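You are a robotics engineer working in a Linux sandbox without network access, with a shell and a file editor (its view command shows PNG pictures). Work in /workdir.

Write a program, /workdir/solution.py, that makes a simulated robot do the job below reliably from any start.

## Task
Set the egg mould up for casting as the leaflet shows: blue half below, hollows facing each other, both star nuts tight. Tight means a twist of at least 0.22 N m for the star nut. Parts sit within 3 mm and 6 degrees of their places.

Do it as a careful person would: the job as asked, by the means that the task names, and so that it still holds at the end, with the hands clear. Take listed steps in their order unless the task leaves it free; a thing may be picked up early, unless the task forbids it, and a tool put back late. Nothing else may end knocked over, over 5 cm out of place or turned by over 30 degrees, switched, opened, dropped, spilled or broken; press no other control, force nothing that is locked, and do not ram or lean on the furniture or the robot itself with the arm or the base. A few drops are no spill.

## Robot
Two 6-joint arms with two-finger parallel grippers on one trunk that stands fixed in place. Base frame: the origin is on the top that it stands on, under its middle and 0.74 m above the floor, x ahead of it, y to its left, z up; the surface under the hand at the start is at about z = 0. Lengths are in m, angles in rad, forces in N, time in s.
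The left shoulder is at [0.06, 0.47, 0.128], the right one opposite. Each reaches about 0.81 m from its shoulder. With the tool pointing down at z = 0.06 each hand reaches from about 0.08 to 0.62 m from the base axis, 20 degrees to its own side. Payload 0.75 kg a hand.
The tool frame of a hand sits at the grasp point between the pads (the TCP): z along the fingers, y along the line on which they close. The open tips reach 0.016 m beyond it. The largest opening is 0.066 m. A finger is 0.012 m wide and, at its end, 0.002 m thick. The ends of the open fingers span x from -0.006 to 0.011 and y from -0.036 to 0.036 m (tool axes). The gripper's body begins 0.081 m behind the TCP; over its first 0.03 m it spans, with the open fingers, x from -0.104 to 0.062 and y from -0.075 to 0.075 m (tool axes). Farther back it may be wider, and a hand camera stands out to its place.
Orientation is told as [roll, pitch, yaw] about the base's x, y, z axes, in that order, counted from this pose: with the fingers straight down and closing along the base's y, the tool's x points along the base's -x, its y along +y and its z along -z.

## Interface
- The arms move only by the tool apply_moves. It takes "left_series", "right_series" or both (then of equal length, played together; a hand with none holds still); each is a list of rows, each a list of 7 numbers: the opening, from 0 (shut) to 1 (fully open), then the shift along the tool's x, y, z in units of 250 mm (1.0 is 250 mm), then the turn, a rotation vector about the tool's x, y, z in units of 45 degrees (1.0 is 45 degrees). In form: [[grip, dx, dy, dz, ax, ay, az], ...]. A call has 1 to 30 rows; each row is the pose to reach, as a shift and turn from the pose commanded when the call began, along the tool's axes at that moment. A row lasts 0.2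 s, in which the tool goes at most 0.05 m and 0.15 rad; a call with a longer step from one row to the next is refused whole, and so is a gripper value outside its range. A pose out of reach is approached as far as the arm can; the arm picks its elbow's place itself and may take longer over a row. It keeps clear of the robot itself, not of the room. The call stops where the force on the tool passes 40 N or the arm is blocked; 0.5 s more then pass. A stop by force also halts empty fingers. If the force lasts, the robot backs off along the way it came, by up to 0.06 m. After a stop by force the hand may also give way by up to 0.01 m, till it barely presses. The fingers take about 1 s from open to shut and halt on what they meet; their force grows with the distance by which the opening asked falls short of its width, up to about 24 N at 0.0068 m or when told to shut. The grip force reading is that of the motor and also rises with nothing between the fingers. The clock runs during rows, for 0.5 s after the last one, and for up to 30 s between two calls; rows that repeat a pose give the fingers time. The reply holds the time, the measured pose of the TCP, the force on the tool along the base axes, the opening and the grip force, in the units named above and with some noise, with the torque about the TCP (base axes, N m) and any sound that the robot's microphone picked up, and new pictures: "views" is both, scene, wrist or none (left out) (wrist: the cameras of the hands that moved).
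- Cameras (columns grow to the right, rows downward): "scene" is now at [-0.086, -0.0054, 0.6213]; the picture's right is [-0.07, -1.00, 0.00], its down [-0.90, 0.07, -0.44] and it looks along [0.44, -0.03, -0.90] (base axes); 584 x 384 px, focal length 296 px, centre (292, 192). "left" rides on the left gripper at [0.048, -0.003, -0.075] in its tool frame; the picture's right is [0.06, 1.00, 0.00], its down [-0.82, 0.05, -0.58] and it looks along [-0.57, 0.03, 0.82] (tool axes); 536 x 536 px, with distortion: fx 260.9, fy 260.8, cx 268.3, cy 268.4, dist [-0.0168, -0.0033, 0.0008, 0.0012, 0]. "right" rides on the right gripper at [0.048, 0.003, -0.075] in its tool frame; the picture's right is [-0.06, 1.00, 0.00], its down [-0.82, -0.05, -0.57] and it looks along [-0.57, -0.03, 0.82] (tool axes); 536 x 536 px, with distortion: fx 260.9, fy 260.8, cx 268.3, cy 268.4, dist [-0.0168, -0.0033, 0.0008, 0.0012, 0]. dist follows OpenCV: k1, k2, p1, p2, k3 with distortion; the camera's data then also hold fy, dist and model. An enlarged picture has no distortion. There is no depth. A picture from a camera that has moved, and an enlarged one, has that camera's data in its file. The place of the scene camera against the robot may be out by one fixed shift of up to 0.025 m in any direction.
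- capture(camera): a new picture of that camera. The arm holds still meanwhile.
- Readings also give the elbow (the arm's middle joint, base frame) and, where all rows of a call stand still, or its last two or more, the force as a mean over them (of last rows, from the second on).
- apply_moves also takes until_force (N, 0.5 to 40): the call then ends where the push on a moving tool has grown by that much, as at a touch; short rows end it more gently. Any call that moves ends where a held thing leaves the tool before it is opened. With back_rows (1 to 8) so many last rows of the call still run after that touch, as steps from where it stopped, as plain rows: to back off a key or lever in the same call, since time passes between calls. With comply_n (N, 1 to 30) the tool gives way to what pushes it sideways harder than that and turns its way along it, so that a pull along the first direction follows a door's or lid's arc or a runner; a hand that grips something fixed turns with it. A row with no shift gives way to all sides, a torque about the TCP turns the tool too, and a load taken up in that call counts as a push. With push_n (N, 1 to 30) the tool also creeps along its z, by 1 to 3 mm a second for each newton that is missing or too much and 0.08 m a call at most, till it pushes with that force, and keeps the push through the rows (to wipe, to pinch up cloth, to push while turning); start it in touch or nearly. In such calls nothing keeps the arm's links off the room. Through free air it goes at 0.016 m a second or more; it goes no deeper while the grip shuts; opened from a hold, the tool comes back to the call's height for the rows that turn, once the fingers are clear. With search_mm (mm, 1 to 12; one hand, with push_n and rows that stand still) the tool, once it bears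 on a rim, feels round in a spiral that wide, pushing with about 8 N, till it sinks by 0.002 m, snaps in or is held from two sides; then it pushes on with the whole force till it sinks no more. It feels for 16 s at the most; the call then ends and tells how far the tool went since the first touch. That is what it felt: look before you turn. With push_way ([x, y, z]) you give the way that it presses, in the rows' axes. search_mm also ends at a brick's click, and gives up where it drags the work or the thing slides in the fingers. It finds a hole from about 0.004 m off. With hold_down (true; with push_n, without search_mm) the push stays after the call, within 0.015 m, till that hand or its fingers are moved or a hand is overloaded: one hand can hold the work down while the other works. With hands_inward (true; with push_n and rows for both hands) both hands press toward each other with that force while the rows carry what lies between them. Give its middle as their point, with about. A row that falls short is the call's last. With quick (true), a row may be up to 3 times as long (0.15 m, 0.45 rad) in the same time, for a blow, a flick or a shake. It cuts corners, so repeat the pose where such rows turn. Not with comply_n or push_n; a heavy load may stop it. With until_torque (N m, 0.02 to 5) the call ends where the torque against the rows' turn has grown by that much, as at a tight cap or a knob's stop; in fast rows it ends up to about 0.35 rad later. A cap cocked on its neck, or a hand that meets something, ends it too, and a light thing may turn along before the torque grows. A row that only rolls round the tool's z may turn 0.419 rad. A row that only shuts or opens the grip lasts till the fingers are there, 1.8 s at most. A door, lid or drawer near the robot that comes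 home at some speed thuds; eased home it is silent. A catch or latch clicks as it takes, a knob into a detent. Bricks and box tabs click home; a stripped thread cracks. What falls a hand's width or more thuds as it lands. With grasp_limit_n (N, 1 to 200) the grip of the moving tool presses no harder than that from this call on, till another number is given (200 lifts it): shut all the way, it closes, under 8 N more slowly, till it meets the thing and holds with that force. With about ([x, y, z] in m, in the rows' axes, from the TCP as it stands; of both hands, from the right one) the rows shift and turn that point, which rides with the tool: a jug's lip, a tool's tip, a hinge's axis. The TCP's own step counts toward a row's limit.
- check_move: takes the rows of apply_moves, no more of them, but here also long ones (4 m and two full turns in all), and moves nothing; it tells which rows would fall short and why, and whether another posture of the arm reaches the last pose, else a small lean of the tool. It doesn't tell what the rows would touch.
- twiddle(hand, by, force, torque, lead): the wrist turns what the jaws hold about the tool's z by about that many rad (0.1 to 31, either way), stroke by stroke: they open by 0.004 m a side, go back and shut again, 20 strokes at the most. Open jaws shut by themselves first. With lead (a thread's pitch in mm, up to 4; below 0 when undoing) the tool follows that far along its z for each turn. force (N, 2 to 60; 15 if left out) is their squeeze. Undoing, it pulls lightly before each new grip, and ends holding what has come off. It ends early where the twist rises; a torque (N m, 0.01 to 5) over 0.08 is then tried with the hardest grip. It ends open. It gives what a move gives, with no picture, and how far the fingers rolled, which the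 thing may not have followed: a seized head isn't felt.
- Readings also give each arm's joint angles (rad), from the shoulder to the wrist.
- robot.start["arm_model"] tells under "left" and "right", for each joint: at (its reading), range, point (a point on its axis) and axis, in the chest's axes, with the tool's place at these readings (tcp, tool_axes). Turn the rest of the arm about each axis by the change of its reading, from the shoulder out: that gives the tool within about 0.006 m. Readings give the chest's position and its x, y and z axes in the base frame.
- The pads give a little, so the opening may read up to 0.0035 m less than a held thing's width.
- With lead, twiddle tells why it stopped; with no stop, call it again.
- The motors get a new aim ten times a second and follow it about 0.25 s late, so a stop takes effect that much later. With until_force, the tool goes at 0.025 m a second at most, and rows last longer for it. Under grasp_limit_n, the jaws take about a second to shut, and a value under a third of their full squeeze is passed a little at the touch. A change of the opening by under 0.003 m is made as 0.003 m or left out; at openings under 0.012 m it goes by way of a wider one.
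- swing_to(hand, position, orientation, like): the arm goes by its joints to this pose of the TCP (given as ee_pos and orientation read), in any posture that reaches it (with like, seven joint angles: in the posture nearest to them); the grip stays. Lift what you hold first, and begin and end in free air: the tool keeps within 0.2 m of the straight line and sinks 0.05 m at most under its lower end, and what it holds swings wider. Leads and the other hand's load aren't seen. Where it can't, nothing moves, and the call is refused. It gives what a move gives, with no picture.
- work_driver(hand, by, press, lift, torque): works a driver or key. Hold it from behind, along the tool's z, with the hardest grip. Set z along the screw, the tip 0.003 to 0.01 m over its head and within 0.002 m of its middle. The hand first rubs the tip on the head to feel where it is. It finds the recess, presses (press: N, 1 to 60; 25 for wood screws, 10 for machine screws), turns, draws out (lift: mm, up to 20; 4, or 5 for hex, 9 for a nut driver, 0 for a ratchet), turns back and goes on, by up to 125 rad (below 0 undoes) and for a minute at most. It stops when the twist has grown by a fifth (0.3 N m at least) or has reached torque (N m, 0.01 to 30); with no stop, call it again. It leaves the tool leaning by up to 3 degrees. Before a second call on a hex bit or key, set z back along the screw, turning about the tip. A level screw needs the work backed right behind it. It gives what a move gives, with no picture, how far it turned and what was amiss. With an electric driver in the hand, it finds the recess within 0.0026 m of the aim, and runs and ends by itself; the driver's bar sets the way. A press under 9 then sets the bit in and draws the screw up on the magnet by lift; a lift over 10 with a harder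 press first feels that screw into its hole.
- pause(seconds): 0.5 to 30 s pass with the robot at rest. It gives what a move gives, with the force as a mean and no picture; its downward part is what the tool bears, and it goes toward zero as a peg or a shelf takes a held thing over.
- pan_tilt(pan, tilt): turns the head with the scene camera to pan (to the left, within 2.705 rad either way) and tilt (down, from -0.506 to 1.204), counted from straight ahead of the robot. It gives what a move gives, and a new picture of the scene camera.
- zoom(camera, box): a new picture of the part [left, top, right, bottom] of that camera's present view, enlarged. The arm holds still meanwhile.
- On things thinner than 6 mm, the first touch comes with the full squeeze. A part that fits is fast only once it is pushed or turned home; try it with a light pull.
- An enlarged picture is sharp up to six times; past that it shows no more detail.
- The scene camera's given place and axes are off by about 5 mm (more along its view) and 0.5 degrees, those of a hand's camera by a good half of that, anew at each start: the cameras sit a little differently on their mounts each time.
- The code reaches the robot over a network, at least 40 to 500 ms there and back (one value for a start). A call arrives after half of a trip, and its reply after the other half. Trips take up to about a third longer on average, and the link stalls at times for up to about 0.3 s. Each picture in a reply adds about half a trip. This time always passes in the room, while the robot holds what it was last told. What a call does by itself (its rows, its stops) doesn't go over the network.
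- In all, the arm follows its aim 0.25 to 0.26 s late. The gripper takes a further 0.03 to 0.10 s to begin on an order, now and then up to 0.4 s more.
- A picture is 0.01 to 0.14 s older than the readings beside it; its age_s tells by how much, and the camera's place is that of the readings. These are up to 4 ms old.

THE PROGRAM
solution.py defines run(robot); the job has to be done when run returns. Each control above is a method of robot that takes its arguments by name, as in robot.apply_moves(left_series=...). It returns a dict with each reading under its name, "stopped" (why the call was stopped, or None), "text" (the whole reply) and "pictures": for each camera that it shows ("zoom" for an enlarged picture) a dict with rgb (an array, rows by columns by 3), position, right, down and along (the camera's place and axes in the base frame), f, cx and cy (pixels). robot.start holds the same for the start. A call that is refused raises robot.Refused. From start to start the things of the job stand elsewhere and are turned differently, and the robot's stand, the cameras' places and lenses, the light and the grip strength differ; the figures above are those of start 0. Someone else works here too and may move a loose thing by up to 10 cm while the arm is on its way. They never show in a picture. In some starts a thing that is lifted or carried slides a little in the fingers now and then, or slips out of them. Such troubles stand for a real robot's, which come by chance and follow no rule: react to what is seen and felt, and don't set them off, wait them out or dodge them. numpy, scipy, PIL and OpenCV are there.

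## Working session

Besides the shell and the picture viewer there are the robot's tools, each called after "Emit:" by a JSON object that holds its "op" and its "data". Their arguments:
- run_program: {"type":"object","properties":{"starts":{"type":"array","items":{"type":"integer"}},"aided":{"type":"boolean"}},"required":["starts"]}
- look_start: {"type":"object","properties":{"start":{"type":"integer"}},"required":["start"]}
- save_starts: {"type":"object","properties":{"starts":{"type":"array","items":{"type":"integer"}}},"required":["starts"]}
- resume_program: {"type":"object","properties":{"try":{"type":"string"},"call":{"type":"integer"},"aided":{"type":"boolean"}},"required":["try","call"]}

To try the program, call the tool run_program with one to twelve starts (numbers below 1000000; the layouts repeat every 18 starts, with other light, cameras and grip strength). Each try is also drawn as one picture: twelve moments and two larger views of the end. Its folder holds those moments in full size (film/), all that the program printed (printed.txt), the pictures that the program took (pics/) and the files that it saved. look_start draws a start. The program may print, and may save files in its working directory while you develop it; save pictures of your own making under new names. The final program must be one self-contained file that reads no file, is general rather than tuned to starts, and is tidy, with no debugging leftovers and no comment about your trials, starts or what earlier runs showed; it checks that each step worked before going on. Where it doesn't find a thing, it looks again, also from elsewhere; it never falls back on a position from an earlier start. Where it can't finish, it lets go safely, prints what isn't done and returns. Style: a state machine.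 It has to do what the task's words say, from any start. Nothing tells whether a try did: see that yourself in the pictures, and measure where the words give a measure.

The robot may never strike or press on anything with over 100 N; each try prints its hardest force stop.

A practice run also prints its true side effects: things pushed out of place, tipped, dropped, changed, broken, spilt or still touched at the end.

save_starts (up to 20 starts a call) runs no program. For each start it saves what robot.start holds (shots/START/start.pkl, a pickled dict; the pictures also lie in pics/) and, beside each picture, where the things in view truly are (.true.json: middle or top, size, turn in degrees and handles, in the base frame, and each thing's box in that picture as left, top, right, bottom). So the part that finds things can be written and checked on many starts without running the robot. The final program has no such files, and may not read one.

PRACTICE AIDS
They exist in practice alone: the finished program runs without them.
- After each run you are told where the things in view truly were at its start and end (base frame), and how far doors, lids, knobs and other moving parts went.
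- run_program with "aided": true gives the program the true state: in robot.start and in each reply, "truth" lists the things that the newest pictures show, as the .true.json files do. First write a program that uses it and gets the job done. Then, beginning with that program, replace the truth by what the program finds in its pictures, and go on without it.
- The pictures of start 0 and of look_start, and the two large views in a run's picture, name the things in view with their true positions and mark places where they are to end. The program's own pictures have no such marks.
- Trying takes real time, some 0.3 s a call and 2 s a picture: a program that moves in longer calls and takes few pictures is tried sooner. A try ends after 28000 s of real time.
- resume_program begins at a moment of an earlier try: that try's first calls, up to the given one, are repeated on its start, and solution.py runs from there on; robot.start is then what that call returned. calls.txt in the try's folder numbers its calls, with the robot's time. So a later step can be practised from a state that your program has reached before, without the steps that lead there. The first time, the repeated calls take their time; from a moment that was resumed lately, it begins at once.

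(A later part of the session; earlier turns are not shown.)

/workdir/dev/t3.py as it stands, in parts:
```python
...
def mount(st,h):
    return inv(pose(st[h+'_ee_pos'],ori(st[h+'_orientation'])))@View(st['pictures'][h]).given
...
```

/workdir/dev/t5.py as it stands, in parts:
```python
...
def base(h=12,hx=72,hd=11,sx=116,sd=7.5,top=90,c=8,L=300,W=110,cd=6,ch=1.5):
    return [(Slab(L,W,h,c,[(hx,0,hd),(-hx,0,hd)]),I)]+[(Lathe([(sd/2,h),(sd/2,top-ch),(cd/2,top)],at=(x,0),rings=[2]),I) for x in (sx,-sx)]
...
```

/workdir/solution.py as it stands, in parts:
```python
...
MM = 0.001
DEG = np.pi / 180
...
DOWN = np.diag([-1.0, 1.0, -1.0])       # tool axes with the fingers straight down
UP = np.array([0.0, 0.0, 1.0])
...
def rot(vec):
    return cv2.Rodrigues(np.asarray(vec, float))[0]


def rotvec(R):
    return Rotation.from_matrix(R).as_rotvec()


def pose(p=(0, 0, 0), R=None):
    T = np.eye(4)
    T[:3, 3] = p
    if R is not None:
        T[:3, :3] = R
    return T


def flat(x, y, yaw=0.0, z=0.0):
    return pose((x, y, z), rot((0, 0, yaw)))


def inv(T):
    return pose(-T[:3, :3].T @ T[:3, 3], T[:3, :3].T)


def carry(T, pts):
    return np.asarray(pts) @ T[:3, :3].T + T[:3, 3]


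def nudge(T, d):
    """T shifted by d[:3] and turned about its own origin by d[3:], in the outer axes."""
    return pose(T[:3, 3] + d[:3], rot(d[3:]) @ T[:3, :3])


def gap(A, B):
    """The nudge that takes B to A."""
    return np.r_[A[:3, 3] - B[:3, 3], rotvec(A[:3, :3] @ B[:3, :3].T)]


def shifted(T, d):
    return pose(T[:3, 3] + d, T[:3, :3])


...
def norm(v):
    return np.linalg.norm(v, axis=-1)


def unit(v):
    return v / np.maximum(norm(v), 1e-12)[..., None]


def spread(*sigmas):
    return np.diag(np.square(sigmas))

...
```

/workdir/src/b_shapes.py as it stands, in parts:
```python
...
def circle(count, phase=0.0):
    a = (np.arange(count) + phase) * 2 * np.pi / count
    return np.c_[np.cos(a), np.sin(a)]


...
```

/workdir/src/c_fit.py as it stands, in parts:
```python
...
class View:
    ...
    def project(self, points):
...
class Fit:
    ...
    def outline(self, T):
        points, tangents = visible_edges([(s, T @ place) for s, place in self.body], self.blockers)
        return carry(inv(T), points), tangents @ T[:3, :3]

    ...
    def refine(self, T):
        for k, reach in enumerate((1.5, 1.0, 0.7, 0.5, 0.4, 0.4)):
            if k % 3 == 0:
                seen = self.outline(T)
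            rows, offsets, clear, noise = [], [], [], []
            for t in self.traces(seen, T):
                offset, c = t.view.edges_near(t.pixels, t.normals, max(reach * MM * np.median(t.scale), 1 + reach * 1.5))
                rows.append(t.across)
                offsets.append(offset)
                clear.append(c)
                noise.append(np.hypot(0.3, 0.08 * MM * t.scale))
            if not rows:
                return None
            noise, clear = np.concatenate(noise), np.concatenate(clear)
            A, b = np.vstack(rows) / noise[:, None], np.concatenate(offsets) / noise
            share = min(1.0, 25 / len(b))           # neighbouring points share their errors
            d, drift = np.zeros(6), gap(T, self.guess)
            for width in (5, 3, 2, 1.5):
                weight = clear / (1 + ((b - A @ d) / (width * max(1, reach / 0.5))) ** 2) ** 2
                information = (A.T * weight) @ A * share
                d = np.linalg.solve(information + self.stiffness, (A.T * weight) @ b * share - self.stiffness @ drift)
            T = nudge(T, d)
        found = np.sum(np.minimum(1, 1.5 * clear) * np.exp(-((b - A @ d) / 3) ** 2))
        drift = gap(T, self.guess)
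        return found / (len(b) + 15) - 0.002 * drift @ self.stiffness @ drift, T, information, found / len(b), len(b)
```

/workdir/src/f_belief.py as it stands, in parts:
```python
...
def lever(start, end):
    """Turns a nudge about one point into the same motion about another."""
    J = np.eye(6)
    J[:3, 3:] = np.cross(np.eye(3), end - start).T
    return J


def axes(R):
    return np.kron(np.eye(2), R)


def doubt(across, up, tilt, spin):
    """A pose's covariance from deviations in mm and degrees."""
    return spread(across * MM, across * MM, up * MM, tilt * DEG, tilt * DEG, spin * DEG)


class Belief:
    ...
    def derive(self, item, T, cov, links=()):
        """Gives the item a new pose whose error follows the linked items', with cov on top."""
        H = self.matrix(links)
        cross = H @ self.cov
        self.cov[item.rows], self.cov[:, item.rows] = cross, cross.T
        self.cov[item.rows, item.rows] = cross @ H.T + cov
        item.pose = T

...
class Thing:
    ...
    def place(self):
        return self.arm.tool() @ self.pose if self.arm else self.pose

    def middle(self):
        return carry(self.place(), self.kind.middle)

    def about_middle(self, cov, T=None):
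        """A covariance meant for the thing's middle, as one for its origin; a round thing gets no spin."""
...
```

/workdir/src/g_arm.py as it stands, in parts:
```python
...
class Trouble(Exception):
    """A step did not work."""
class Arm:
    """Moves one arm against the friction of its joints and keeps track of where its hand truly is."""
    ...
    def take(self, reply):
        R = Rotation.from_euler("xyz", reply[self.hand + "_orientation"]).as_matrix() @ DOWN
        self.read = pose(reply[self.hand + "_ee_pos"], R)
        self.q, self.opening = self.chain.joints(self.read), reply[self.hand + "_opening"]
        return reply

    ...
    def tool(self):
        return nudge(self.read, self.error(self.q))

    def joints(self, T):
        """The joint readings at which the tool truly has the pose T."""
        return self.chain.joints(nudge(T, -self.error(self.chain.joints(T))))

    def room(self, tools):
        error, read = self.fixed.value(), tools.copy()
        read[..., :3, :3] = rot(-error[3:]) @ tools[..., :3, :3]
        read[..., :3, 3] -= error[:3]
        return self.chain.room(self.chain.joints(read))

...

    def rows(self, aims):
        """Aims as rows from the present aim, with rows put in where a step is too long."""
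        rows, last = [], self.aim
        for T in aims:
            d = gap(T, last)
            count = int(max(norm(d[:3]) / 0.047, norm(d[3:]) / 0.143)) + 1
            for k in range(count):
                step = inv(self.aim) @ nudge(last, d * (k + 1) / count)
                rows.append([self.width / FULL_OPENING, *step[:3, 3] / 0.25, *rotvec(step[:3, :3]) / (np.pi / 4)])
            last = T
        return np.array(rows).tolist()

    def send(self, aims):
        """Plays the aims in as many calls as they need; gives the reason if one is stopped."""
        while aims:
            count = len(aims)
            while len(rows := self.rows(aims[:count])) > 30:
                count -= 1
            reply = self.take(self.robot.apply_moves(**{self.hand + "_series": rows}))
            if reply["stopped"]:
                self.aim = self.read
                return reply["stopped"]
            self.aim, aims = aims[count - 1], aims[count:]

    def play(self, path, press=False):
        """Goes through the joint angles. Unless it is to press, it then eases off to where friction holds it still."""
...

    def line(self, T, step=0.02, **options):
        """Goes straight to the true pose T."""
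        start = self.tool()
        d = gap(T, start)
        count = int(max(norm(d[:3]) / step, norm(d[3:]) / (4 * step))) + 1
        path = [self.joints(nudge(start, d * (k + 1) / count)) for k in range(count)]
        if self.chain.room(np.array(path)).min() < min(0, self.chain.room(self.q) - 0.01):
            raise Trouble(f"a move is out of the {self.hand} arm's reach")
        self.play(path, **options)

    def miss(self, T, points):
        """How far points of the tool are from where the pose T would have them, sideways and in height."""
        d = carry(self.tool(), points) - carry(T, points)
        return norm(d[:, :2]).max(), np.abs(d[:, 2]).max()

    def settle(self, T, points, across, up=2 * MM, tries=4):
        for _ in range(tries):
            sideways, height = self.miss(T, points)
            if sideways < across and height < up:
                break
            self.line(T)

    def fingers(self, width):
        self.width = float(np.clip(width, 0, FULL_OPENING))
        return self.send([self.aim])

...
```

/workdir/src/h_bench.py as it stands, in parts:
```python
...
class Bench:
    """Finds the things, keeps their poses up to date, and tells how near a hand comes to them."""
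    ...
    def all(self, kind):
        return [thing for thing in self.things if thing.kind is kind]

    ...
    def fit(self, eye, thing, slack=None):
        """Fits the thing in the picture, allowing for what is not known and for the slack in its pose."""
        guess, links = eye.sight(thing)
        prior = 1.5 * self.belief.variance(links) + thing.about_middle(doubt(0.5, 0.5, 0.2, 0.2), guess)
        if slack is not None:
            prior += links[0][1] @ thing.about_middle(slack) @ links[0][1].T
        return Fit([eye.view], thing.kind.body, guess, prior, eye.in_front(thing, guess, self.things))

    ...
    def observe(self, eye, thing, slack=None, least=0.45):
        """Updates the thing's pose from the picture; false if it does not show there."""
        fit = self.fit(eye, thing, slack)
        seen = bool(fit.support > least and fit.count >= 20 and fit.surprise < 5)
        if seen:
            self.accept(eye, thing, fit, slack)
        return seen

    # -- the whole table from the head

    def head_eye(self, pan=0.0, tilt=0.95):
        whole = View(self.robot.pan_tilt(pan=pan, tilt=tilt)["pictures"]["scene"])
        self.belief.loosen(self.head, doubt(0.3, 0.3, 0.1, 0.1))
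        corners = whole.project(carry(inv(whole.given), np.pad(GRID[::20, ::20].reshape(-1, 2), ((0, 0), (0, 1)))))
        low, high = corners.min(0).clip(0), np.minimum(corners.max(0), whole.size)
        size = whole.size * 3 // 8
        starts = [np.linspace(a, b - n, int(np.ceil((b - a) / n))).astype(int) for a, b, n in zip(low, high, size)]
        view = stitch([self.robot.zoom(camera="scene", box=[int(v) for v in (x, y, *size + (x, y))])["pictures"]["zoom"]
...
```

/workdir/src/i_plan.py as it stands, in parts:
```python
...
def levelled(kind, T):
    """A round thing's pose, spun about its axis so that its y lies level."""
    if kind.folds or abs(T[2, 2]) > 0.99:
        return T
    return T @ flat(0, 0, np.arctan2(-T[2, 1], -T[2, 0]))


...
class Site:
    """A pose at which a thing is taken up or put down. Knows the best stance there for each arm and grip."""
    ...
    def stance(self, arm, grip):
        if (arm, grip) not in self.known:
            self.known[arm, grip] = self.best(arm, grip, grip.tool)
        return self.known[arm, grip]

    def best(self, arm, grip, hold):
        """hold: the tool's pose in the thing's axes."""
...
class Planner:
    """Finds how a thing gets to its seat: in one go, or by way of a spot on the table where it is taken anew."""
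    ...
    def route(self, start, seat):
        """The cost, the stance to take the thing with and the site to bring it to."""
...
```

```bash
cd /workdir && python3 - <<'E'
s=open('src/c_fit.py').read()
s=s.replace('''        found = np.sum(np.minimum(1, 1.5 * clear) * np.exp(-((b - A @ d) / 3) ** 2))
        drift = gap(T, self.guess)
        return found / (len(b) + 15) - 0.002 * drift @ self.stiffness @ drift, T, information, found / len(b), len(b)
''','''        found = np.minimum(1, 1.5 * clear) * np.exp(-((b - A @ d) / 3) ** 2)
        lengthwise = np.square(unit(A[:, :3]) @ T[:3, 0])
        support = min(found.mean(), (found @ lengthwise + 2) / (lengthwise.sum() + 2) + 0.15)
        drift = gap(T, self.guess)
        return found.sum() / (len(b) + 15) - 0.002 * drift @ self.stiffness @ drift, T, information, support, len(b)
''')
open('src/c_fit.py','w').write(s)
s=open('src/g_arm.py').read()
s=s.replace('''    def line(self, T, step=0.02, **options):
        """Goes straight to the true pose T."""
        start = self.tool()
        d = gap(T, start)
        count = int(max(norm(d[:3]) / step, norm(d[3:]) / (4 * step))) + 1
        path = [self.joints(nudge(start, d * (k + 1) / count)) for k in range(count)]
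        if self.chain.room(np.array(path)).min() < min(0, self.chain.room(self.q) - 0.01):
            raise Trouble(f"a move is out of the {self.hand} arm's reach")
        self.play(path, **options)
''','''    def line(self, T, step=0.02, press=False):
        """Goes straight to the true pose T."""
        start = self.tool()
        d = gap(T, start)
        count = int(max(norm(d[:3]) / step, norm(d[3:]) / (4 * step))) + 1
        path = [self.joints(nudge(start, d * (k + 1) / count)) for k in range(count)]
        if self.chain.room(np.array(path)).min() < min(0, self.chain.room(self.q) - 0.01):
            raise Trouble(f"a move is out of the {self.hand} arm's reach")
        self.play(path, press)

    def can_follow(self, path):
        """Asks the robot whether the arm gets through the joint angles without meeting the robot itself."""
        picks = np.unique(np.linspace(len(path) - 1, 0, 30).astype(int))
        reply = self.robot.check_move(**{self.hand + "_series": [self.row(self.chain.tool(path[k])) for k in picks]})
        return not any("fall short" in key for key in reply)
''')
old=s[s.index("    def rows(self, aims):"):s.index("    def send(self")]
new='''    def row(self, T):
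        step = inv(self.aim) @ T
        return np.r_[self.width / FULL_OPENING, step[:3, 3] / 0.25, rotvec(step[:3, :3]) / (np.pi / 4)].tolist()

    def rows(self, aims):
        """Aims as rows from the present aim, with rows put in where a step is too long."""
        rows = []
        for last, T in zip([self.aim] + aims, aims):
            d = gap(T, last)
            count = int(max(norm(d[:3]) / 0.047, norm(d[3:]) / 0.143)) + 1
            rows += [self.row(nudge(last, d * (k + 1) / count)) for k in range(count)]
        return rows

'''
s=s.replace(old,new)
open('src/g_arm.py','w').write(s)
E
cat > src/j_job.py <<'E'


# ---------------------------------------------------------------- the job

class Seat:
    """Where a part belongs, in mm along the base and above its underside.

    entry: the height of the part's underside at which it begins to engage; play: how far off it may be there;
    host: the part whose place decides where exactly that is.
    """

    def __init__(self, kind, x, z, entry, play, host=BASE):
        self.kind, self.host, self.thing = kind, host, None
        self.offset, self.depth, self.play = np.array([x, 0, z]) * MM, (entry - z) * MM, play * MM


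def leaflet_steps():
    """The seats in the leaflet's order; those of one step may be filled either way round."""
    def pair(kind, x, *more):
        return [Seat(kind, side * x, *more) for side in (-1, 1)]

    return [pair(GUIDE, 74, 10, 18, 1.5), [Seat(BLUE, 0, 18, 62, 1.3)], [Seat(PINK, 0, 40, 62, 1.3)],
            [Seat(JACKET, 0, 18, 62, 0.5, PINK)], [Seat(JACKET, 0, 39, 62, 0.5, PINK)], [Seat(PLATE, 0, 62, 97, 1.3)],
            pair(SPACER, 118, 72, 97, 1.5), pair(NUT, 118, 93, 97, 1.0), pair(CORE, 53, 42, 72, 1.3, PLATE),
            pair(SPOUT, 24, 56, 72, 1.0, PLATE)]


class Job:
    """The state machine. Each state does one thing, checks it, and returns the next state."""

    def __init__(self, robot):
        self.robot, self.bench = robot, Bench(robot)
        self.planner, self.steps = Planner(self.bench), leaflet_steps()
        self.arm = self.thing = self.stance = self.seat = self.site = None
        self.troubles = 0

    def run(self):
        state = self.survey
        while state:
            try:
                state = state()
            except (Trouble, self.robot.Refused) as trouble:
                print(f"{state.__name__}: {trouble}")
                self.troubles += 1
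                state = None

    # -- moves that several states share

    def travel(self, arm, T, then=None):
        """Takes the tool through free air to T, once the robot has agreed to that and to the pose to follow."""
        path = self.planner.way(arm, arm.joints(T))
        if then is not None and not arm.can_follow(path + [arm.joints(then)]):
            self.planner.shunned.append((arm, then))
            return False
        arm.play(path)
        return True

    def park(self, arm):
        home = pose((0.26, 0.48 * np.sign(arm.chain.shoulder[1]), 0.3), DOWN)
        if norm(arm.read[:3, 3] - home[:3, 3]) > 0.03:
            self.travel(arm, home)

    def seat_pose(self, seat):
        host, = self.bench.all(seat.host)
        along = host.pose if host.pose[:3, 0] @ self.bench.base.pose[:3, 0] > 0 else host.pose @ flat(0, 0, np.pi)
        return along @ pose(seat.offset - (host.seat.offset if host.seat else 0))

    def goal(self):
        """Where the held thing is to be put."""
        return (self.seat_pose(self.seat) if self.seat else self.site.pose) @ self.stance.turn

    def tool_for(self, T, rise=0.0):
        """The tool's pose that has the held thing at T, or that much above it."""
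        return shifted(T @ inv(self.thing.pose), UP * rise)

    def feet(self):
        """The points of the held thing's underside, in the tool's axes, that have to be in place."""
        kind = self.thing.kind
        return carry(self.thing.pose, [(x * (kind.folds == 2), 0, 0) for x in (kind.low[0], kind.high[0])])

    def look_at_set(self, eye):
        """Updates the base and the parts on it from a picture; true if enough of them showed."""
        seated = [self.bench.base] + [t for t in self.bench.things if t.seat and t.kind in (GUIDE, BLUE, PINK, PLATE)]
        return sum(self.bench.observe(eye, thing) for thing in seated) > 0

    # -- states

    def survey(self):
        for arm in self.bench.arms:
            self.park(arm)
        self.bench.survey(self.bench.head_eye())
        return self.choose

    def choose(self):
        seats = next((free for step in self.steps if (free := [s for s in step if not s.thing])), None)
        if seats is None:
            return self.finish
        kind = seats[0].kind
        things = [t for t in self.bench.all(kind) if t.found and not t.seat]
        if not things or not self.bench.base.found:
            raise Trouble(f"no {kind.name} is in sight")
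        routes = {}
        for thing in things:
            thing.pose = levelled(kind, thing.pose)
            start = Site(self.planner, thing, thing.pose)
            for seat in seats:
                site = Site(self.planner, thing, self.seat_pose(seat), seat.depth + 20 * MM)
                routes[thing, seat] = (*self.planner.route(start, site), site)

        def total(pair):
            rest = [r[0] for (t, s), r in routes.items() if t is not pair[0] and s is not pair[1]]
            return routes[pair][0] + 0.99 * min(min(rest, default=0), 20)

        self.thing, seat = min(routes, key=total)
        cost, self.stance, self.site, site = routes[self.thing, seat]
        if not np.isfinite(cost):
            raise Trouble(f"no hand gets the {kind.name} to its place")
        self.arm, self.seat = self.stance.arm, seat if self.site is site else None
        return self.approach

    def grip_pose(self, rise=0.0):
        return shifted(self.thing.pose @ self.stance.turn @ self.stance.grip.tool, UP * rise)

    def approach(self):
        for other in self.bench.arms:
            if other is not self.arm:
                self.park(other)
        self.arm.width = self.stance.width
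        if not self.travel(self.arm, self.grip_pose(RISE), self.grip_pose()):
            return self.choose
        if not self.bench.observe(self.arm.eye(), self.thing, doubt(3, 0.2, 0.2, 3)):
            self.thing.found = False
            return self.survey
        return self.grasp

    def grasp(self):
        arm, thing, grip = self.arm, self.thing, self.stance.grip
        tips = [(0.004, side * arm.width / 2, TIP) for side in (-1, 1)]
        arm.line(self.grip_pose(24 * MM))
        self.bench.observe(arm.eye(), thing)
        arm.settle(self.grip_pose(22 * MM), tips, 1.5 * MM, 4 * MM)
        arm.line(self.grip_pose(), 0.01)
        self.bench.observe(arm.eye(), thing)
        arm.settle(self.grip_pose(), tips, 1.0 * MM, 1.2 * MM, 2)
        before = thing.pose @ self.stance.turn
        arm.fingers(0)
        if not -4.5 * MM < arm.opening - grip.width < 5 * MM:
            raise Trouble(f"the fingers did not close on the {thing.kind.name}")
        self.bench.take_up(arm, thing, before, grip)
        arm.line(shifted(arm.tool(), UP * RISE), 0.015)
        self.bench.observe(arm.eye(), thing)
        return self.carry_over

    def carry_over(self):
        arm, thing = self.arm, self.thing
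        self.stance = self.site.best(arm, self.stance.grip, inv(thing.pose))
        if self.stance.arm is None:
            raise Trouble(f"the {thing.kind.name} cannot be put down as it is held")
        if not self.travel(arm, self.tool_for(self.goal(), self.site.rise), self.tool_for(self.goal())):
            return self.carry_over
        return self.align if self.seat else self.put_down

    def put_down(self):
        arm = self.arm
        self.bench.observe(arm.eye(), self.thing, doubt(1, 1, 2, 2))
        arm.line(self.tool_for(self.goal(), 8 * MM))
        arm.line(self.tool_for(self.goal(), -3 * MM), 0.004)
        return self.release

    def align(self):
        arm, seat = self.arm, self.seat
        for rise, slack in ((10 * MM, doubt(1, 1, 1, 1)), (5 * MM, None), (4 * MM, None), (4 * MM, None), (4 * MM, None)):
            eye = arm.eye()
            self.bench.observe(eye, self.thing, slack)
            if not self.look_at_set(eye):
                raise Trouble("the base is not in sight")
            T = self.tool_for(self.goal(), seat.depth + rise)
            sideways, height = arm.miss(T, self.feet())
            if rise < 5 * MM and sideways < 0.5 * seat.play and height < 2.5 * MM:
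                break
            arm.line(T)
            arm.settle(T, self.feet(), 0.5 * seat.play, 2 * MM, 3)
        return self.insert

    def height(self):
        """How far the held thing's underside is above its seat, at its highest."""
        return (carry(inv(self.goal()) @ self.arm.tool(), self.feet())[:, 2]).max()

    def insert(self):
        arm, seat = self.arm, self.seat
        self.tries = getattr(self, "tries", 0) + 1
        aim = max(seat.depth - 9 * MM, -3 * MM)
        arm.line(self.tool_for(self.goal(), aim), 0.003, press=True)
        if self.height() > seat.depth - 3 * MM and self.tries < 5 and seat.kind is not NUT:
            arm.line(self.tool_for(self.goal(), seat.depth + 6 * MM))
            return self.align
        arm.line(self.tool_for(self.goal(), -4 * MM), 0.006, press=True)
        self.tries = 0
        return self.run_down if seat.kind is NUT else self.release

    def run_down(self):
        arm = self.arm
        for k in range(3):
            reply = arm.take(self.robot.twiddle(hand=arm.hand, by=12.56, lead=1.25, torque=0.3))
            print(reply["text"][:600])
        return None

    def release(self):
        arm, thing = self.arm, self.thing
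        goal = self.goal()
        arm.play([arm.q])
        arm.fingers(self.stance.width)
        self.bench.lay_down(arm, thing, goal, self.seat)
        arm.line(shifted(arm.tool(), UP * 25 * MM))
        eye = arm.eye()
        self.look_at_set(eye)
        self.bench.observe(eye, thing)
        arm.line(shifted(arm.tool(), UP * (self.site.rise - 25 * MM + 5 * MM)))
        return self.choose

    def finish(self):
        for arm in self.bench.arms:
            self.park(arm)


def run(robot):
    Job(robot).run()
E
python3 - <<'E'
s=open('/workdir/src/h_bench.py').read()
s=s.replace('''    # -- the whole table from the head
''','''    # -- into the hand and out of it

    def take_up(self, arm, thing, T, grip):
        """The shut fingers have centred the thing, which lay at T, and set it square between them."""
        hold = inv(T) @ arm.tool()
        pinch = carry(grip.tool, grip.pinch)
        R = inv(hold)[:3, :3]
        across = R @ grip.tool[:3, 1]
        R = rot(np.cross(across, (0, 1, 0))) @ R
        held = pose(carry(inv(hold), pinch) * (1, 0, 1) - R @ pinch, R)
        J = lever(carry(held, pinch), held[:3, 3])
        self.belief.derive(thing, held, J @ spread(1.2 * MM, 0.3 * MM, 1.2 * MM, 1.5 * DEG, 2 * DEG, 1 * DEG) @ J.T)
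        thing.arm, arm.load = arm, thing

    def lay_down(self, arm, thing, T, seat):
        if seat:
            host, = self.all(seat.host)
            cov, links = doubt(0.4, 0.4, 0.3, 0.3), [(host, lever(host.pose[:3, 3], T[:3, 3]))]
            seat.thing = thing
        else:
            cov, links = doubt(3, 0.2, 0.3, 4), []
        self.belief.derive(thing, T, thing.about_middle(cov, T), links)
        thing.arm, arm.load, thing.seat = None, None, seat

    # -- the whole table from the head
''')
open('/workdir/src/h_bench.py','w').write(s)
E
cat > dev/log.py <<'E'


# ======== dev logging
import time as _time
_L=open('log.txt','w'); _S={'n':0,'clock':0,'truth':None,'img':None,'eye':None,'calls':0}
np.set_printoptions(precision=1,suppress=True,linewidth=200,floatmode='fixed')
def LOG(*a): print(*a,file=_L,flush=True)
def _d(d): return f'{d[:3]*1e3}{np.degrees(d[3:])}'
def _flush():
    if _S['img'] is not None: cv2.imwrite(f"v{_S['n']:03d}.jpg",_S['img'][...,::-1],[1,88])
    _S['img']=None
def _draw(eye,thing,fit,ok):
    if _S['eye'] is not eye:
        _flush(); _S['eye']=eye; _S['n']+=1; _S['sc']=2 if eye.arm else 1
        _S['img']=cv2.resize(eye.view.rgb,None,fx=_S['sc'],fy=_S['sc'],interpolation=cv2.INTER_CUBIC)
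    if _S['img'] is None: return
    p=carry(fit.pose,fit.outline(fit.pose)[0])
    for u in eye.view.project(p[p[:,2]>0.01]):
        u=(u+0.5)*_S['sc']-0.5
        if abs(u).max()<5000: cv2.circle(_S['img'],(int(u[0]*16),int(u[1]*16)),20,((255,255,0) if thing.arm else (0,255,0)) if ok else (255,0,0),-1,cv2.LINE_AA,4)
_fit=Bench.fit
def _f(s,eye,t,*a,**k): _S['fit']=_fit(s,eye,t,*a,**k); return _S['fit']
Bench.fit=_f
_obs=Bench.observe
def _o(s,eye,t,*a,**k):
    r=_obs(s,eye,t,*a,**k); f=_S['fit']; _draw(eye,t,f,r); d=gap(f.pose,f.guess)
    R=eye.place()[:3,:3] if not t.arm else t.arm.mount[:3,:3]
    LOG(f"    v{_S['n']} {'held ' if t.arm else ''}{t.kind.name} {'ok' if r else 'NO'} s{f.support:.2f} n{f.count} u{f.surprise:.1f} {_d(axes(R)@d)}")
    return r
Bench.observe=_o
class _R:
    def __init__(s,r): s._r=r; s.start=r.start; s.Refused=r.Refused
    def __getattr__(s,n):
        f=getattr(s._r,n)
        def g(**k):
            r=f(**k); _S['calls']+=1; _S['clock']=r.get('clock',_S['clock'])
            if r.get('truth'): _S['truth']=r['truth']
            if r.get('stopped'): LOG('    STOPPED',n,r['stopped'])
            if r.get('sound'): LOG('    SOUND',r['sound'])
            if n=='twiddle': LOG('    twiddle',k,{a:b for a,b in r.items() if a not in('text','truth','pictures') and not a.startswith(('left_j','right_j','chest','head','left_el','right_el'))})
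            return r
        return g
def _wrap(name):
    f=getattr(Job,name)
    def g(s,*a,**k):
        LOG(f"{name} #{_S['calls']} t{_S['clock']:.0f}", *( [s.arm.hand,s.thing.kind.name,'seat' if s.seat else 'relay',f"lean {np.degrees(np.arccos(-s.stance.tool[2,2])):.0f}",s.thing.middle()*1e3] if name=='approach' else []))
        try: return f(s,*a,**k)
        except Exception as e: LOG('  EXC',repr(e)); raise
        finally: _flush()
    g.__name__=name; setattr(Job,name,g)
for _n in 'survey approach grasp carry_over put_down align insert run_down tighten release verify finish recover search give_up inspect push_home'.split():
    if hasattr(Job,_n): _wrap(_n)
_line=Arm.line
def _l(s,T,*a,**k):
    d0=gap(T,s.tool()); _line(s,T,*a,**k); LOG(f"      line {_d(d0)} left {_d(gap(T,s.tool()))}"+(' press' if k.get('press') else ''))
Arm.line=_l
_fing=Arm.fingers
def _g(s,w,*a,**k):
    T=s.read; r=_fing(s,w,*a,**k); LOG(f"      fingers {w*1e3:.0f} -> {s.opening*1e3:.1f} moved {_d(gap(s.read,T))}"); return r
Arm.fingers=_g
_h=Job.height
def _hh(s): r=_h(s); LOG(f'      height {r*1e3:.1f}'); return r
Job.height=_hh
_run=run
def run(robot):
    try: _run(_R(robot))
    finally: _flush(); LOG('end',_S['calls'],_S['clock'])
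E
cat > dev/mk.sh <<'E'
#!/bin/bash
cd /workdir; cat src/*.py "$@" > solution.py; python3 -m py_compile solution.py && wc -l solution.py
E
chmod +x dev/mk.sh; dev/mk.sh dev/log.py
```

```text
1546 solution.py
```

Emit:
{"op": "run_program", "data": {"starts": [0]}}

```text
start 0: the program ran to its end; ended at 361 s after 321 calls; force stops 0; side effects: none; picture: runs/010_start0/film.png
truly, at the start (base frame, m): lower mould half middle [0.22, 0.339, 0.011], turned -154.0 degrees; upper mould half middle [0.284, 0.201, 0.011], turned 14.0 degrees; clamp plate middle [0.43, -0.019, 0.005], turned -91.0 degrees; guide pin middle [0.281, -0.234, 0.03], turned -90.0 degrees; mould jacket middle [0.489, 0.295, 0.011], turned 0.0 degrees; spacer middle [0.171, -0.001, 0.005], turned -167.0 degrees; core pin middle [0.203, -0.063, 0.007], turned 72.0 degrees; pouring spout middle [0.183, -0.176, 0.025], turned -179.0 degrees; guide pin middle [0.335, -0.234, 0.03], turned -90.0 degrees; mould jacket middle [0.446, -0.356, 0.011], turned 90.0 degrees; spacer middle [0.091, -0.03, 0.005], turned 174.0 degrees; core pin middle [0.173, -0.281, 0.007], turned -112.0 degrees; pouring spout middle [0.371, -0.455, 0.025], turned 31.0 degrees; star nut middle [0.187, 0.117, 0.009], turned 19.0 degrees; star nut middle [0.091, -0.156, 0.009], turned -68.0 degrees; mould base middle [0.323, -0.012, 0.049], turned -90.0 degrees
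truly, at the end (base frame, m): lower mould half middle [0.325, -0.014, 0.052], turned -93.0 degrees; upper mould half middle [0.284, 0.201, 0.011], turned 14.0 degrees; clamp plate middle [0.43, -0.019, 0.005], turned -91.0 degrees; mould jacket middle [0.489, 0.295, 0.011], turned 0.0 degrees; spacer middle [0.171, -0.001, 0.005], turned -167.0 degrees; core pin middle [0.203, -0.063, 0.007], turned 72.0 degrees; pouring spout middle [0.183, -0.176, 0.025], turned -179.0 degrees; guide pin middle [0.312, 0.061, 0.025], turned -174.0 degrees; mould jacket middle [0.446, -0.356, 0.011], turned 90.0 degrees; spacer middle [0.091, -0.03, 0.005], turned 174.0 degrees; core pin middle [0.173, -0.281, 0.007], turned -112.0 degrees; pouring spout middle [0.371, -0.455, 0.025], turned 31.0 degrees; star nut middle [0.187, 0.117, 0.009], turned 19.0 degrees; star nut middle [0.091, -0.156, 0.009], turned -68.0 degrees; mould base middle [0.323, -0.012, 0.049], turned -90.0 degrees; leaflet middle [0.589, -0.035, 0.133], turned -89.0 degrees
release: a move is out of the left arm's reach
```

```bash
cd /workdir; ls runs/010_start0; sed -n '19,200p' runs/010_start0/log.txt | cut -c1-150
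```

```text
calls.txt
film
film.png
log.txt
pics
printed.txt
solution.py
v001.jpg
v002.jpg
v003.jpg
v004.jpg
v005.jpg
v006.jpg
v007.jpg
v008.jpg
v009.jpg
v010.jpg
v011.jpg
v012.jpg
v013.jpg
v014.jpg
v015.jpg
v016.jpg
v017.jpg
v018.jpg
v019.jpg
v020.jpg
v021.jpg
v022.jpg
v023.jpg
v024.jpg
v025.jpg
v026.jpg
v027.jpg
v028.jpg
v029.jpg
v030.jpg
v031.jpg
v032.jpg
v033.jpg
v034.jpg
v035.jpg
v036.jpg
v037.jpg
v038.jpg
v039.jpg
v040.jpg
v041.jpg
v042.jpg
v043.jpg
v044.jpg
v045.jpg
v046.jpg
v047.jpg
v048.jpg
v049.jpg
v050.jpg
v051.jpg
v052.jpg
v053.jpg
v054.jpg
v055.jpg
v056.jpg
v057.jpg
v058.jpg
v059.jpg
v060.jpg
v061.jpg
v062.jpg
v063.jpg
v064.jpg
v065.jpg
v066.jpg
v067.jpg
    v1 core pin ok s0.75 n91 u1.1 [-3.5  1.4  0.0][-0.1 -0.3 -0.5]
approach #9 t8 right guide pin seat lean 0 [ 270.2 -229.6   30.0]
    v2 guide pin NO s0.33 n43 u0.3 [ 0.4 -1.3  0.6][-0.7 -0.5  0.0]
survey #12 t27
    v3 blue half ok s0.96 n163 u0.9 [-0.1  0.1 -0.1][0.1 0.2 0.0]
    v3 pink half ok s0.91 n227 u0.7 [0.5 0.1 0.1][0.1 0.2 0.0]
    v3 base ok s0.82 n359 u0.7 [ 0.8 -0.0 -0.2][-0.1  0.0 -0.1]
    v3 leaflet ok s0.98 n72 u1.9 [0.0 0.1 1.5][-0.1 -0.0 -0.0]
    v3 pin block ok s0.92 n271 u1.4 [-0.2  0.2 -0.9][0.1 0.2 0.0]
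    v3 clamp plate ok s0.92 n289 u0.8 [ 0.1  0.0 -0.5][0.0 0.0 0.0]
    v3 jacket ok s0.84 n271 u1.0 [-0.2  0.1 -0.2][0.2 0.2 0.1]
    v3 jacket ok s0.77 n270 u0.6 [ 0.1 -0.0 -0.3][0.1 0.1 0.1]
    v3 guide pin ok s0.78 n46 u0.1 [ 0.1 -0.1 -0.0][-0.1 -0.0  0.0]
    v3 spout ok s0.83 n169 u0.3 [ 0.1 -0.2 -0.1][-0.1  0.0  0.0]
    v3 spout ok s0.91 n152 u0.2 [-0.1  0.0  0.1][ 0.0  0.1 -0.0]
    v3 spacer ok s0.92 n94 u0.2 [ 0.0 -0.0 -0.1][ 0.0  0.0 -0.0]
    v3 spacer ok s0.89 n95 u0.2 [ 0.0 -0.0 -0.1][-0.0 -0.0 -0.0]
    v3 star nut ok s0.87 n91 u0.2 [-0.1 -0.0  0.1][-0.0 -0.0  0.1]
    v3 star nut ok s0.87 n95 u0.3 [-0.1  0.0  0.3][-0.0  0.0  0.1]
    v3 core pin ok s0.76 n106 u0.2 [ 0.0 -0.0 -0.1][-0.0 -0.1 -0.1]
    v3 core pin ok s0.75 n91 u0.1 [-0.0 -0.0 -0.1][-0.0 -0.0  0.1]
    v3 guide pin ok s0.82 n47 u0.6 [-0.2 -0.1 -0.2][-0.6  0.2  0.0]
approach #20 t31 right guide pin seat lean 1 [ 270.2 -229.9   30.0]
    v4 guide pin NO s0.17 n25 u3.5 [ 2.7 59.2  7.9][4.0 1.2 1.1]
survey #23 t36
    v5 blue half ok s0.96 n163 u0.6 [-0.0  0.0 -0.0][0.1 0.2 0.0]
    v5 pink half ok s0.91 n227 u0.5 [0.2 0.1 0.0][0.1 0.1 0.0]
    v5 base ok s0.83 n359 u0.5 [ 0.5 -0.0 -0.2][-0.0  0.0 -0.0]
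    v5 leaflet ok s0.98 n72 u1.4 [0.0 0.1 1.0][-0.1 -0.0 -0.1]
    v5 pin block ok s0.92 n271 u1.0 [-0.2  0.0 -0.7][ 0.0  0.1 -0.0]
    v5 clamp plate ok s0.93 n289 u0.8 [ 0.2 -0.0 -0.5][0.0 0.0 0.0]
    v5 jacket ok s0.85 n271 u0.8 [-0.0  0.1 -0.2][0.2 0.1 0.1]
    v5 jacket ok s0.78 n270 u0.3 [ 0.1 -0.1 -0.2][0.1 0.0 0.0]
    v5 guide pin ok s0.76 n46 u0.2 [ 0.0 -0.1 -0.0][-0.1 -0.0 -0.0]
    v5 spout ok s0.83 n169 u0.2 [ 0.1 -0.1 -0.1][-0.1  0.0 -0.0]
    v5 spout ok s0.90 n153 u0.3 [-0.1  0.1  0.1][ 0.1  0.1 -0.0]
    v5 spacer ok s0.91 n94 u0.1 [ 0.0 -0.1 -0.1][ 0.0  0.0 -0.0]
    v5 spacer ok s0.88 n95 u0.2 [ 0.0 -0.0 -0.1][-0.0 -0.0  0.0]
    v5 star nut ok s0.87 n92 u0.2 [-0.0 -0.0  0.1][-0.0 -0.0  0.0]
    v5 star nut ok s0.87 n95 u0.3 [-0.1  0.0  0.2][-0.0  0.0 -0.0]
    v5 core pin ok s0.77 n106 u0.1 [ 0.0 -0.0 -0.1][-0.0 -0.0 -0.0]
    v5 core pin ok s0.76 n91 u0.1 [ 0.1 -0.1 -0.0][-0.0 -0.0 -0.1]
    v5 guide pin ok s0.81 n47 u0.7 [-0.3 -0.1 -0.2][-0.8  0.2  0.0]
approach #31 t41 right guide pin seat lean 1 [ 270.1 -230.1   29.9]
    v6 guide pin NO s0.37 n33 u3.0 [ 16.9 -12.4   6.4][-4.7 -9.9  1.1]
survey #34 t46
    v7 blue half ok s0.97 n163 u0.5 [-0.0  0.1 -0.0][0.1 0.1 0.0]
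    v7 pink half ok s0.91 n227 u0.5 [0.1 0.0 0.1][0.1 0.1 0.0]
    v7 base ok s0.83 n359 u0.3 [ 0.4 -0.1 -0.1][-0.0 -0.0 -0.0]
    v7 leaflet ok s0.98 n72 u1.0 [-0.1 -0.0  0.7][-0.0  0.0  0.0]
    v7 pin block ok s0.92 n271 u0.7 [-0.0 -0.0 -0.5][-0.0  0.1 -0.0]
    v7 clamp plate ok s0.93 n289 u0.7 [ 0.2 -0.0 -0.5][0.0 0.0 0.0]
    v7 jacket ok s0.85 n271 u0.7 [ 0.0  0.1 -0.2][0.2 0.1 0.0]
    v7 jacket ok s0.78 n270 u0.2 [ 0.1 -0.1 -0.1][0.0 0.0 0.0]
    v7 guide pin ok s0.77 n46 u0.1 [ 0.0 -0.1 -0.0][-0.0 -0.0 -0.0]
    v7 spout ok s0.84 n169 u0.3 [ 0.1 -0.2 -0.1][-0.1  0.0 -0.0]
    v7 spout ok s0.91 n153 u0.2 [-0.0 -0.0  0.1][0.0 0.0 0.0]
    v7 spacer ok s0.92 n94 u0.1 [ 0.0 -0.0 -0.1][ 0.0  0.0 -0.0]
    v7 spacer ok s0.89 n95 u0.2 [ 0.1 -0.0 -0.1][-0.0 -0.0 -0.0]
    v7 star nut ok s0.86 n92 u0.2 [-0.0 -0.1  0.1][-0.0 -0.0 -0.0]
    v7 star nut ok s0.88 n95 u0.3 [-0.1  0.0  0.2][-0.0  0.0  0.0]
    v7 core pin ok s0.76 n106 u0.1 [ 0.1 -0.0 -0.1][-0.0 -0.0  0.0]
    v7 core pin ok s0.75 n91 u0.1 [-0.0 -0.0 -0.1][0.0 0.0 0.0]
    v7 guide pin ok s0.82 n47 u0.5 [-0.1  0.1 -0.2][-0.4 -0.1  0.0]
approach #42 t50 right guide pin seat lean 0 [ 270.4 -230.3   29.9]
    v8 guide pin NO s0.27 n32 u1.0 [10.3 -6.6 -3.3][1.2 0.2 0.2]
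survey #45 t56
    v9 blue half ok s0.97 n163 u0.4 [-0.0  0.0  0.0][0.1 0.1 0.0]
    v9 pink half ok s0.93 n227 u0.4 [0.1 0.0 0.0][0.1 0.1 0.0]
    v9 base ok s0.83 n359 u0.3 [ 0.3 -0.1 -0.1][-0.0 -0.0 -0.0]
    v9 leaflet ok s0.98 n72 u0.8 [-0.1 -0.0  0.6][-0.0  0.0  0.0]
    v9 pin block ok s0.93 n269 u0.6 [ 0.0 -0.1 -0.4][-0.0  0.0 -0.0]
    v9 clamp plate ok s0.93 n289 u0.7 [ 0.2 -0.0 -0.5][ 0.0 -0.0  0.0]
    v9 jacket ok s0.86 n271 u0.6 [ 0.1  0.1 -0.2][0.2 0.0 0.0]
    v9 jacket ok s0.78 n270 u0.1 [ 0.1 -0.1 -0.1][-0.0  0.0 -0.0]
    v9 guide pin ok s0.78 n46 u0.1 [ 0.2 -0.1 -0.0][-0.0 -0.1 -0.0]
    v9 spout ok s0.84 n169 u0.2 [ 0.1 -0.1 -0.1][-0.1  0.0 -0.0]
    v9 spout ok s0.91 n153 u0.1 [-0.0 -0.0  0.1][0.0 0.0 0.0]
    v9 spacer ok s0.92 n94 u0.1 [ 0.0 -0.0 -0.1][ 0.0  0.0 -0.0]
    v9 spacer ok s0.90 n95 u0.2 [ 0.0 -0.0 -0.1][-0.0 -0.1 -0.0]
    v9 star nut ok s0.86 n92 u0.2 [-0.0 -0.0  0.1][-0.0 -0.1  0.0]
    v9 star nut ok s0.87 n95 u0.3 [-0.1  0.0  0.2][-0.0  0.0 -0.0]
    v9 core pin ok s0.75 n106 u0.1 [ 0.0 -0.0 -0.1][-0.0 -0.0  0.0]
    v9 core pin ok s0.76 n91 u0.1 [ 0.1 -0.0 -0.1][-0.0 -0.0  0.0]
    v9 guide pin ok s0.81 n47 u0.5 [-0.3 -0.0 -0.2][-0.5  0.1  0.0]
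approach #53 t60 right guide pin seat lean 1 [ 270.4 -230.5   29.8]
    v10 guide pin NO s0.26 n44 u0.9 [-2.4  0.1  2.1][ 2.0  2.4 -0.2]
survey #56 t66
    v11 blue half ok s0.97 n163 u0.3 [-0.0  0.0 -0.0][0.1 0.1 0.0]
    v11 pink half ok s0.92 n227 u0.4 [ 0.0 -0.0  0.1][ 0.1  0.1 -0.0]
    v11 base ok s0.83 n359 u0.2 [ 0.2 -0.1 -0.1][-0.0 -0.0 -0.0]
    v11 leaflet ok s0.98 n72 u0.6 [-0.1 -0.0  0.4][0.0 0.1 0.0]
    v11 pin block ok s0.92 n269 u0.5 [ 0.0 -0.1 -0.4][-0.0  0.0 -0.0]
    v11 clamp plate ok s0.93 n289 u0.6 [ 0.2 -0.0 -0.4][ 0.0 -0.0  0.0]
    v11 jacket ok s0.86 n271 u0.6 [ 0.1  0.1 -0.2][0.1 0.0 0.0]
    v11 jacket ok s0.78 n270 u0.1 [ 0.1 -0.1 -0.1][-0.0  0.0 -0.0]
    v11 guide pin ok s0.78 n47 u0.1 [ 0.1 -0.0 -0.0][ 0.0 -0.0 -0.0]
    v11 spout ok s0.84 n169 u0.2 [ 0.1 -0.2 -0.1][-0.1  0.0 -0.0]
    v11 spout ok s0.89 n153 u0.4 [-0.2  0.1  0.1][0.1 0.1 0.0]
    v11 spacer ok s0.92 n94 u0.1 [ 0.0 -0.0 -0.1][ 0.0  0.0 -0.0]
    v11 spacer ok s0.89 n95 u0.2 [ 0.0 -0.0 -0.1][-0.0 -0.0 -0.0]
    v11 star nut ok s0.86 n92 u0.2 [-0.0 -0.1  0.1][-0.0 -0.1 -0.1]
    v11 star nut ok s0.87 n95 u0.3 [-0.1  0.0  0.3][-0.0  0.0 -0.0]
    v11 core pin ok s0.75 n106 u0.1 [ 0.1 -0.0 -0.1][-0.0 -0.0 -0.0]
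    v11 core pin ok s0.75 n91 u0.2 [ 0.0 -0.1 -0.1][ 0.0  0.0 -0.1]
    v11 guide pin ok s0.81 n47 u0.6 [-0.3 -0.1 -0.2][-0.6  0.1  0.0]
approach #64 t70 right guide pin seat lean 1 [ 270.6 -230.7   29.8]
    v12 guide pin NO s0.29 n25 u3.8 [55.0 40.1  4.9][-0.6 -6.2  0.9]
survey #67 t75
    v13 blue half ok s0.97 n163 u0.2 [-0.0  0.0  0.0][0.1 0.0 0.0]
    v13 pink half ok s0.92 n227 u0.3 [-0.0 -0.0  0.1][0.1 0.1 0.0]
    v13 base ok s0.83 n359 u0.1 [ 0.1 -0.1 -0.1][-0.0 -0.0 -0.0]
    v13 leaflet ok s0.98 n72 u0.5 [-0.1 -0.1  0.3][0.0 0.1 0.1]
    v13 pin block ok s0.93 n269 u0.4 [ 0.0 -0.1 -0.3][-0.0  0.0 -0.0]
    v13 clamp plate ok s0.94 n289 u0.6 [ 0.2 -0.0 -0.4][ 0.0 -0.0  0.0]
    v13 jacket ok s0.86 n271 u0.5 [ 0.1  0.1 -0.2][0.1 0.0 0.0]
    v13 jacket ok s0.79 n270 u0.1 [ 0.1 -0.1 -0.0][-0.0  0.0 -0.0]
    v13 guide pin ok s0.78 n46 u0.1 [-0.1 -0.0 -0.1][-0.0  0.0 -0.0]
    v13 spout ok s0.84 n169 u0.2 [ 0.1 -0.1 -0.1][-0.1  0.0 -0.0]
    v13 spout ok s0.90 n153 u0.3 [-0.0 -0.1  0.1][-0.0  0.1  0.0]
    v13 spacer ok s0.92 n94 u0.1 [ 0.0 -0.0 -0.1][ 0.0  0.0 -0.0]
    v13 spacer ok s0.89 n95 u0.2 [ 0.1 -0.0 -0.1][-0.0 -0.1 -0.0]
    v13 star nut ok s0.87 n92 u0.2 [-0.0 -0.0  0.1][-0.0 -0.1  0.0]
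    v13 star nut ok s0.87 n95 u0.3 [-0.1  0.0  0.2][-0.0  0.0  0.0]
    v13 core pin ok s0.75 n106 u0.1 [ 0.0 -0.0 -0.1][-0.0 -0.0  0.0]
    v13 core pin ok s0.75 n91 u0.2 [ 0.1 -0.1 -0.0][-0.0 -0.1  0.0]
    v13 guide pin ok s0.82 n47 u0.5 [-0.2  0.1 -0.2][-0.4  0.0  0.0]
approach #75 t80 right guide pin seat lean 0 [ 270.7 -230.7   29.7]
    v14 guide pin NO s0.43 n29 u1.3 [14.5 -4.2  3.8][-2.6 -2.4  0.0]
survey #78 t85
    v15 blue half ok s0.97 n163 u0.2 [-0.0  0.0  0.0][ 0.1  0.0 -0.0]
    v15 pink half ok s0.91 n227 u0.2 [-0.0 -0.0  0.1][ 0.1  0.0 -0.0]
    v15 base ok s0.83 n359 u0.1 [ 0.1 -0.0 -0.0][-0.0 -0.0  0.0]
    v15 leaflet ok s0.98 n72 u0.4 [-0.1 -0.0  0.3][0.0 0.1 0.0]
    v15 pin block ok s0.93 n268 u0.4 [ 0.1 -0.1 -0.3][-0.0 -0.0 -0.0]
    v15 clamp plate ok s0.94 n289 u0.5 [ 0.2 -0.0 -0.4][ 0.0 -0.0  0.0]
    v15 jacket ok s0.87 n271 u0.5 [ 0.1  0.1 -0.2][ 0.1 -0.0 -0.0]
    v15 jacket ok s0.78 n270 u0.1 [ 0.1 -0.1 -0.0][-0.0  0.0 -0.0]
    v15 guide pin ok s0.78 n47 u0.2 [ 0.3 -0.1 -0.0][ 0.0 -0.0  0.0]
    v15 spout ok s0.84 n169 u0.2 [ 0.0 -0.1 -0.1][-0.0  0.0 -0.0]
    v15 spout ok s0.89 n153 u0.3 [-0.1  0.1  0.1][0.0 0.1 0.0]
    v15 spacer ok s0.92 n94 u0.1 [-0.0 -0.0 -0.1][ 0.0  0.0 -0.0]
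    v15 spacer ok s0.88 n95 u0.2 [ 0.0 -0.0 -0.1][-0.0 -0.1 -0.0]
    v15 star nut ok s0.87 n92 u0.2 [-0.0 -0.0  0.1][-0.0 -0.1 -0.0]
    v15 star nut ok s0.87 n95 u0.3 [-0.1  0.0  0.3][-0.0  0.0 -0.1]
    v15 core pin ok s0.76 n106 u0.1 [ 0.0 -0.0 -0.1][-0.0 -0.0 -0.0]
    v15 core pin ok s0.76 n91 u0.2 [ 0.1 -0.0 -0.0][-0.0 -0.1  0.1]
    v15 guide pin ok s0.82 n47 u0.4 [-0.2  0.0 -0.2][-0.3  0.0  0.0]
approach #86 t90 right guide pin seat lean 0 [ 270.9 -230.9   29.6]
    v16 guide pin NO s0.20 n37 u1.1 [ -0.9 -11.7   2.5][0.3 2.6 0.0]
survey #89 t95
    v17 blue half ok s0.97 n163 u0.2 [-0.0  0.0 -0.0][0.0 0.0 0.0]
    v17 pink half ok s0.91 n227 u0.2 [-0.0 -0.0  0.1][0.1 0.0 0.0]
    v17 base ok s0.83 n359 u0.1 [ 0.1 -0.0 -0.0][-0.0  0.0 -0.0]
    v17 leaflet ok s0.98 n72 u0.4 [-0.1 -0.1  0.2][0.1 0.1 0.1]
    v17 pin block ok s0.93 n271 u0.3 [ 0.0 -0.1 -0.3][-0.0 -0.0 -0.0]
    v17 clamp plate ok s0.94 n289 u0.5 [ 0.2 -0.0 -0.3][ 0.0 -0.0  0.0]
    v17 jacket ok s0.87 n271 u0.5 [ 0.2  0.1 -0.3][ 0.1 -0.0  0.0]
    v17 jacket ok s0.79 n270 u0.1 [ 0.1 -0.1 -0.0][-0.0  0.0 -0.0]
    v17 guide pin ok s0.76 n46 u0.2 [-0.2  0.0 -0.1][-0.0  0.0 -0.0]
    v17 spout ok s0.84 n169 u0.2 [ 0.1 -0.1 -0.1][-0.0  0.0 -0.0]
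    v17 spout ok s0.90 n153 u0.3 [-0.1 -0.0  0.1][0.0 0.1 0.0]
    v17 spacer ok s0.92 n94 u0.1 [ 0.0 -0.0 -0.1][ 0.0  0.0 -0.0]
    v17 spacer ok s0.88 n95 u0.2 [ 0.1 -0.0 -0.1][-0.0 -0.1 -0.0]
    v17 star nut ok s0.87 n92 u0.2 [-0.0 -0.0  0.1][-0.0 -0.1  0.0]
    v17 star nut ok s0.87 n95 u0.3 [-0.1  0.0  0.3][-0.0  0.0  0.0]
    v17 core pin ok s0.76 n106 u0.1 [ 0.1 -0.0 -0.1][-0.0 -0.0  0.0]
    v17 core pin ok s0.75 n91 u0.1 [ 0.0 -0.1 -0.1][-0.0 -0.0 -0.1]
    v17 guide pin ok s0.81 n47 u0.5 [-0.2 -0.0 -0.2][-0.4  0.0  0.0]
approach #97 t100 right guide pin seat lean 1 [ 270.9 -231.0   29.5]
    v18 guide pin NO s0.37 n42 u0.7 [ 1.4 -1.5  2.9][ 1.4 -1.1 -0.1]
survey #100 t105
    v19 blue half ok s0.97 n163 u0.1 [-0.0  0.0  0.0][ 0.0  0.0 -0.0]
    v19 pink half ok s0.92 n227 u0.2 [-0.1 -0.0  0.1][0.1 0.0 0.0]
    v19 base ok s0.83 n359 u0.1 [ 0.0 -0.1 -0.0][-0.0 -0.0  0.0]
    v19 leaflet ok s0.98 n72 u0.3 [-0.1 -0.1  0.2][0.1 0.1 0.1]
    v19 pin block ok s0.93 n268 u0.3 [ 0.0 -0.1 -0.2][-0.0 -0.0 -0.0]
    v19 clamp plate ok s0.94 n289 u0.5 [ 0.2 -0.0 -0.3][ 0.0 -0.0  0.0]
    v19 jacket ok s0.87 n271 u0.4 [ 0.2  0.1 -0.3][ 0.1 -0.0 -0.0]
    v19 jacket ok s0.79 n270 u0.1 [ 0.1 -0.1 -0.0][-0.0 -0.0 -0.0]
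    v19 guide pin ok s0.77 n46 u0.1 [ 0.1 -0.1 -0.1][-0.0 -0.0 -0.0]
    v19 spout ok s0.84 n169 u0.2 [ 0.1 -0.1 -0.1][-0.1  0.0 -0.0]
```

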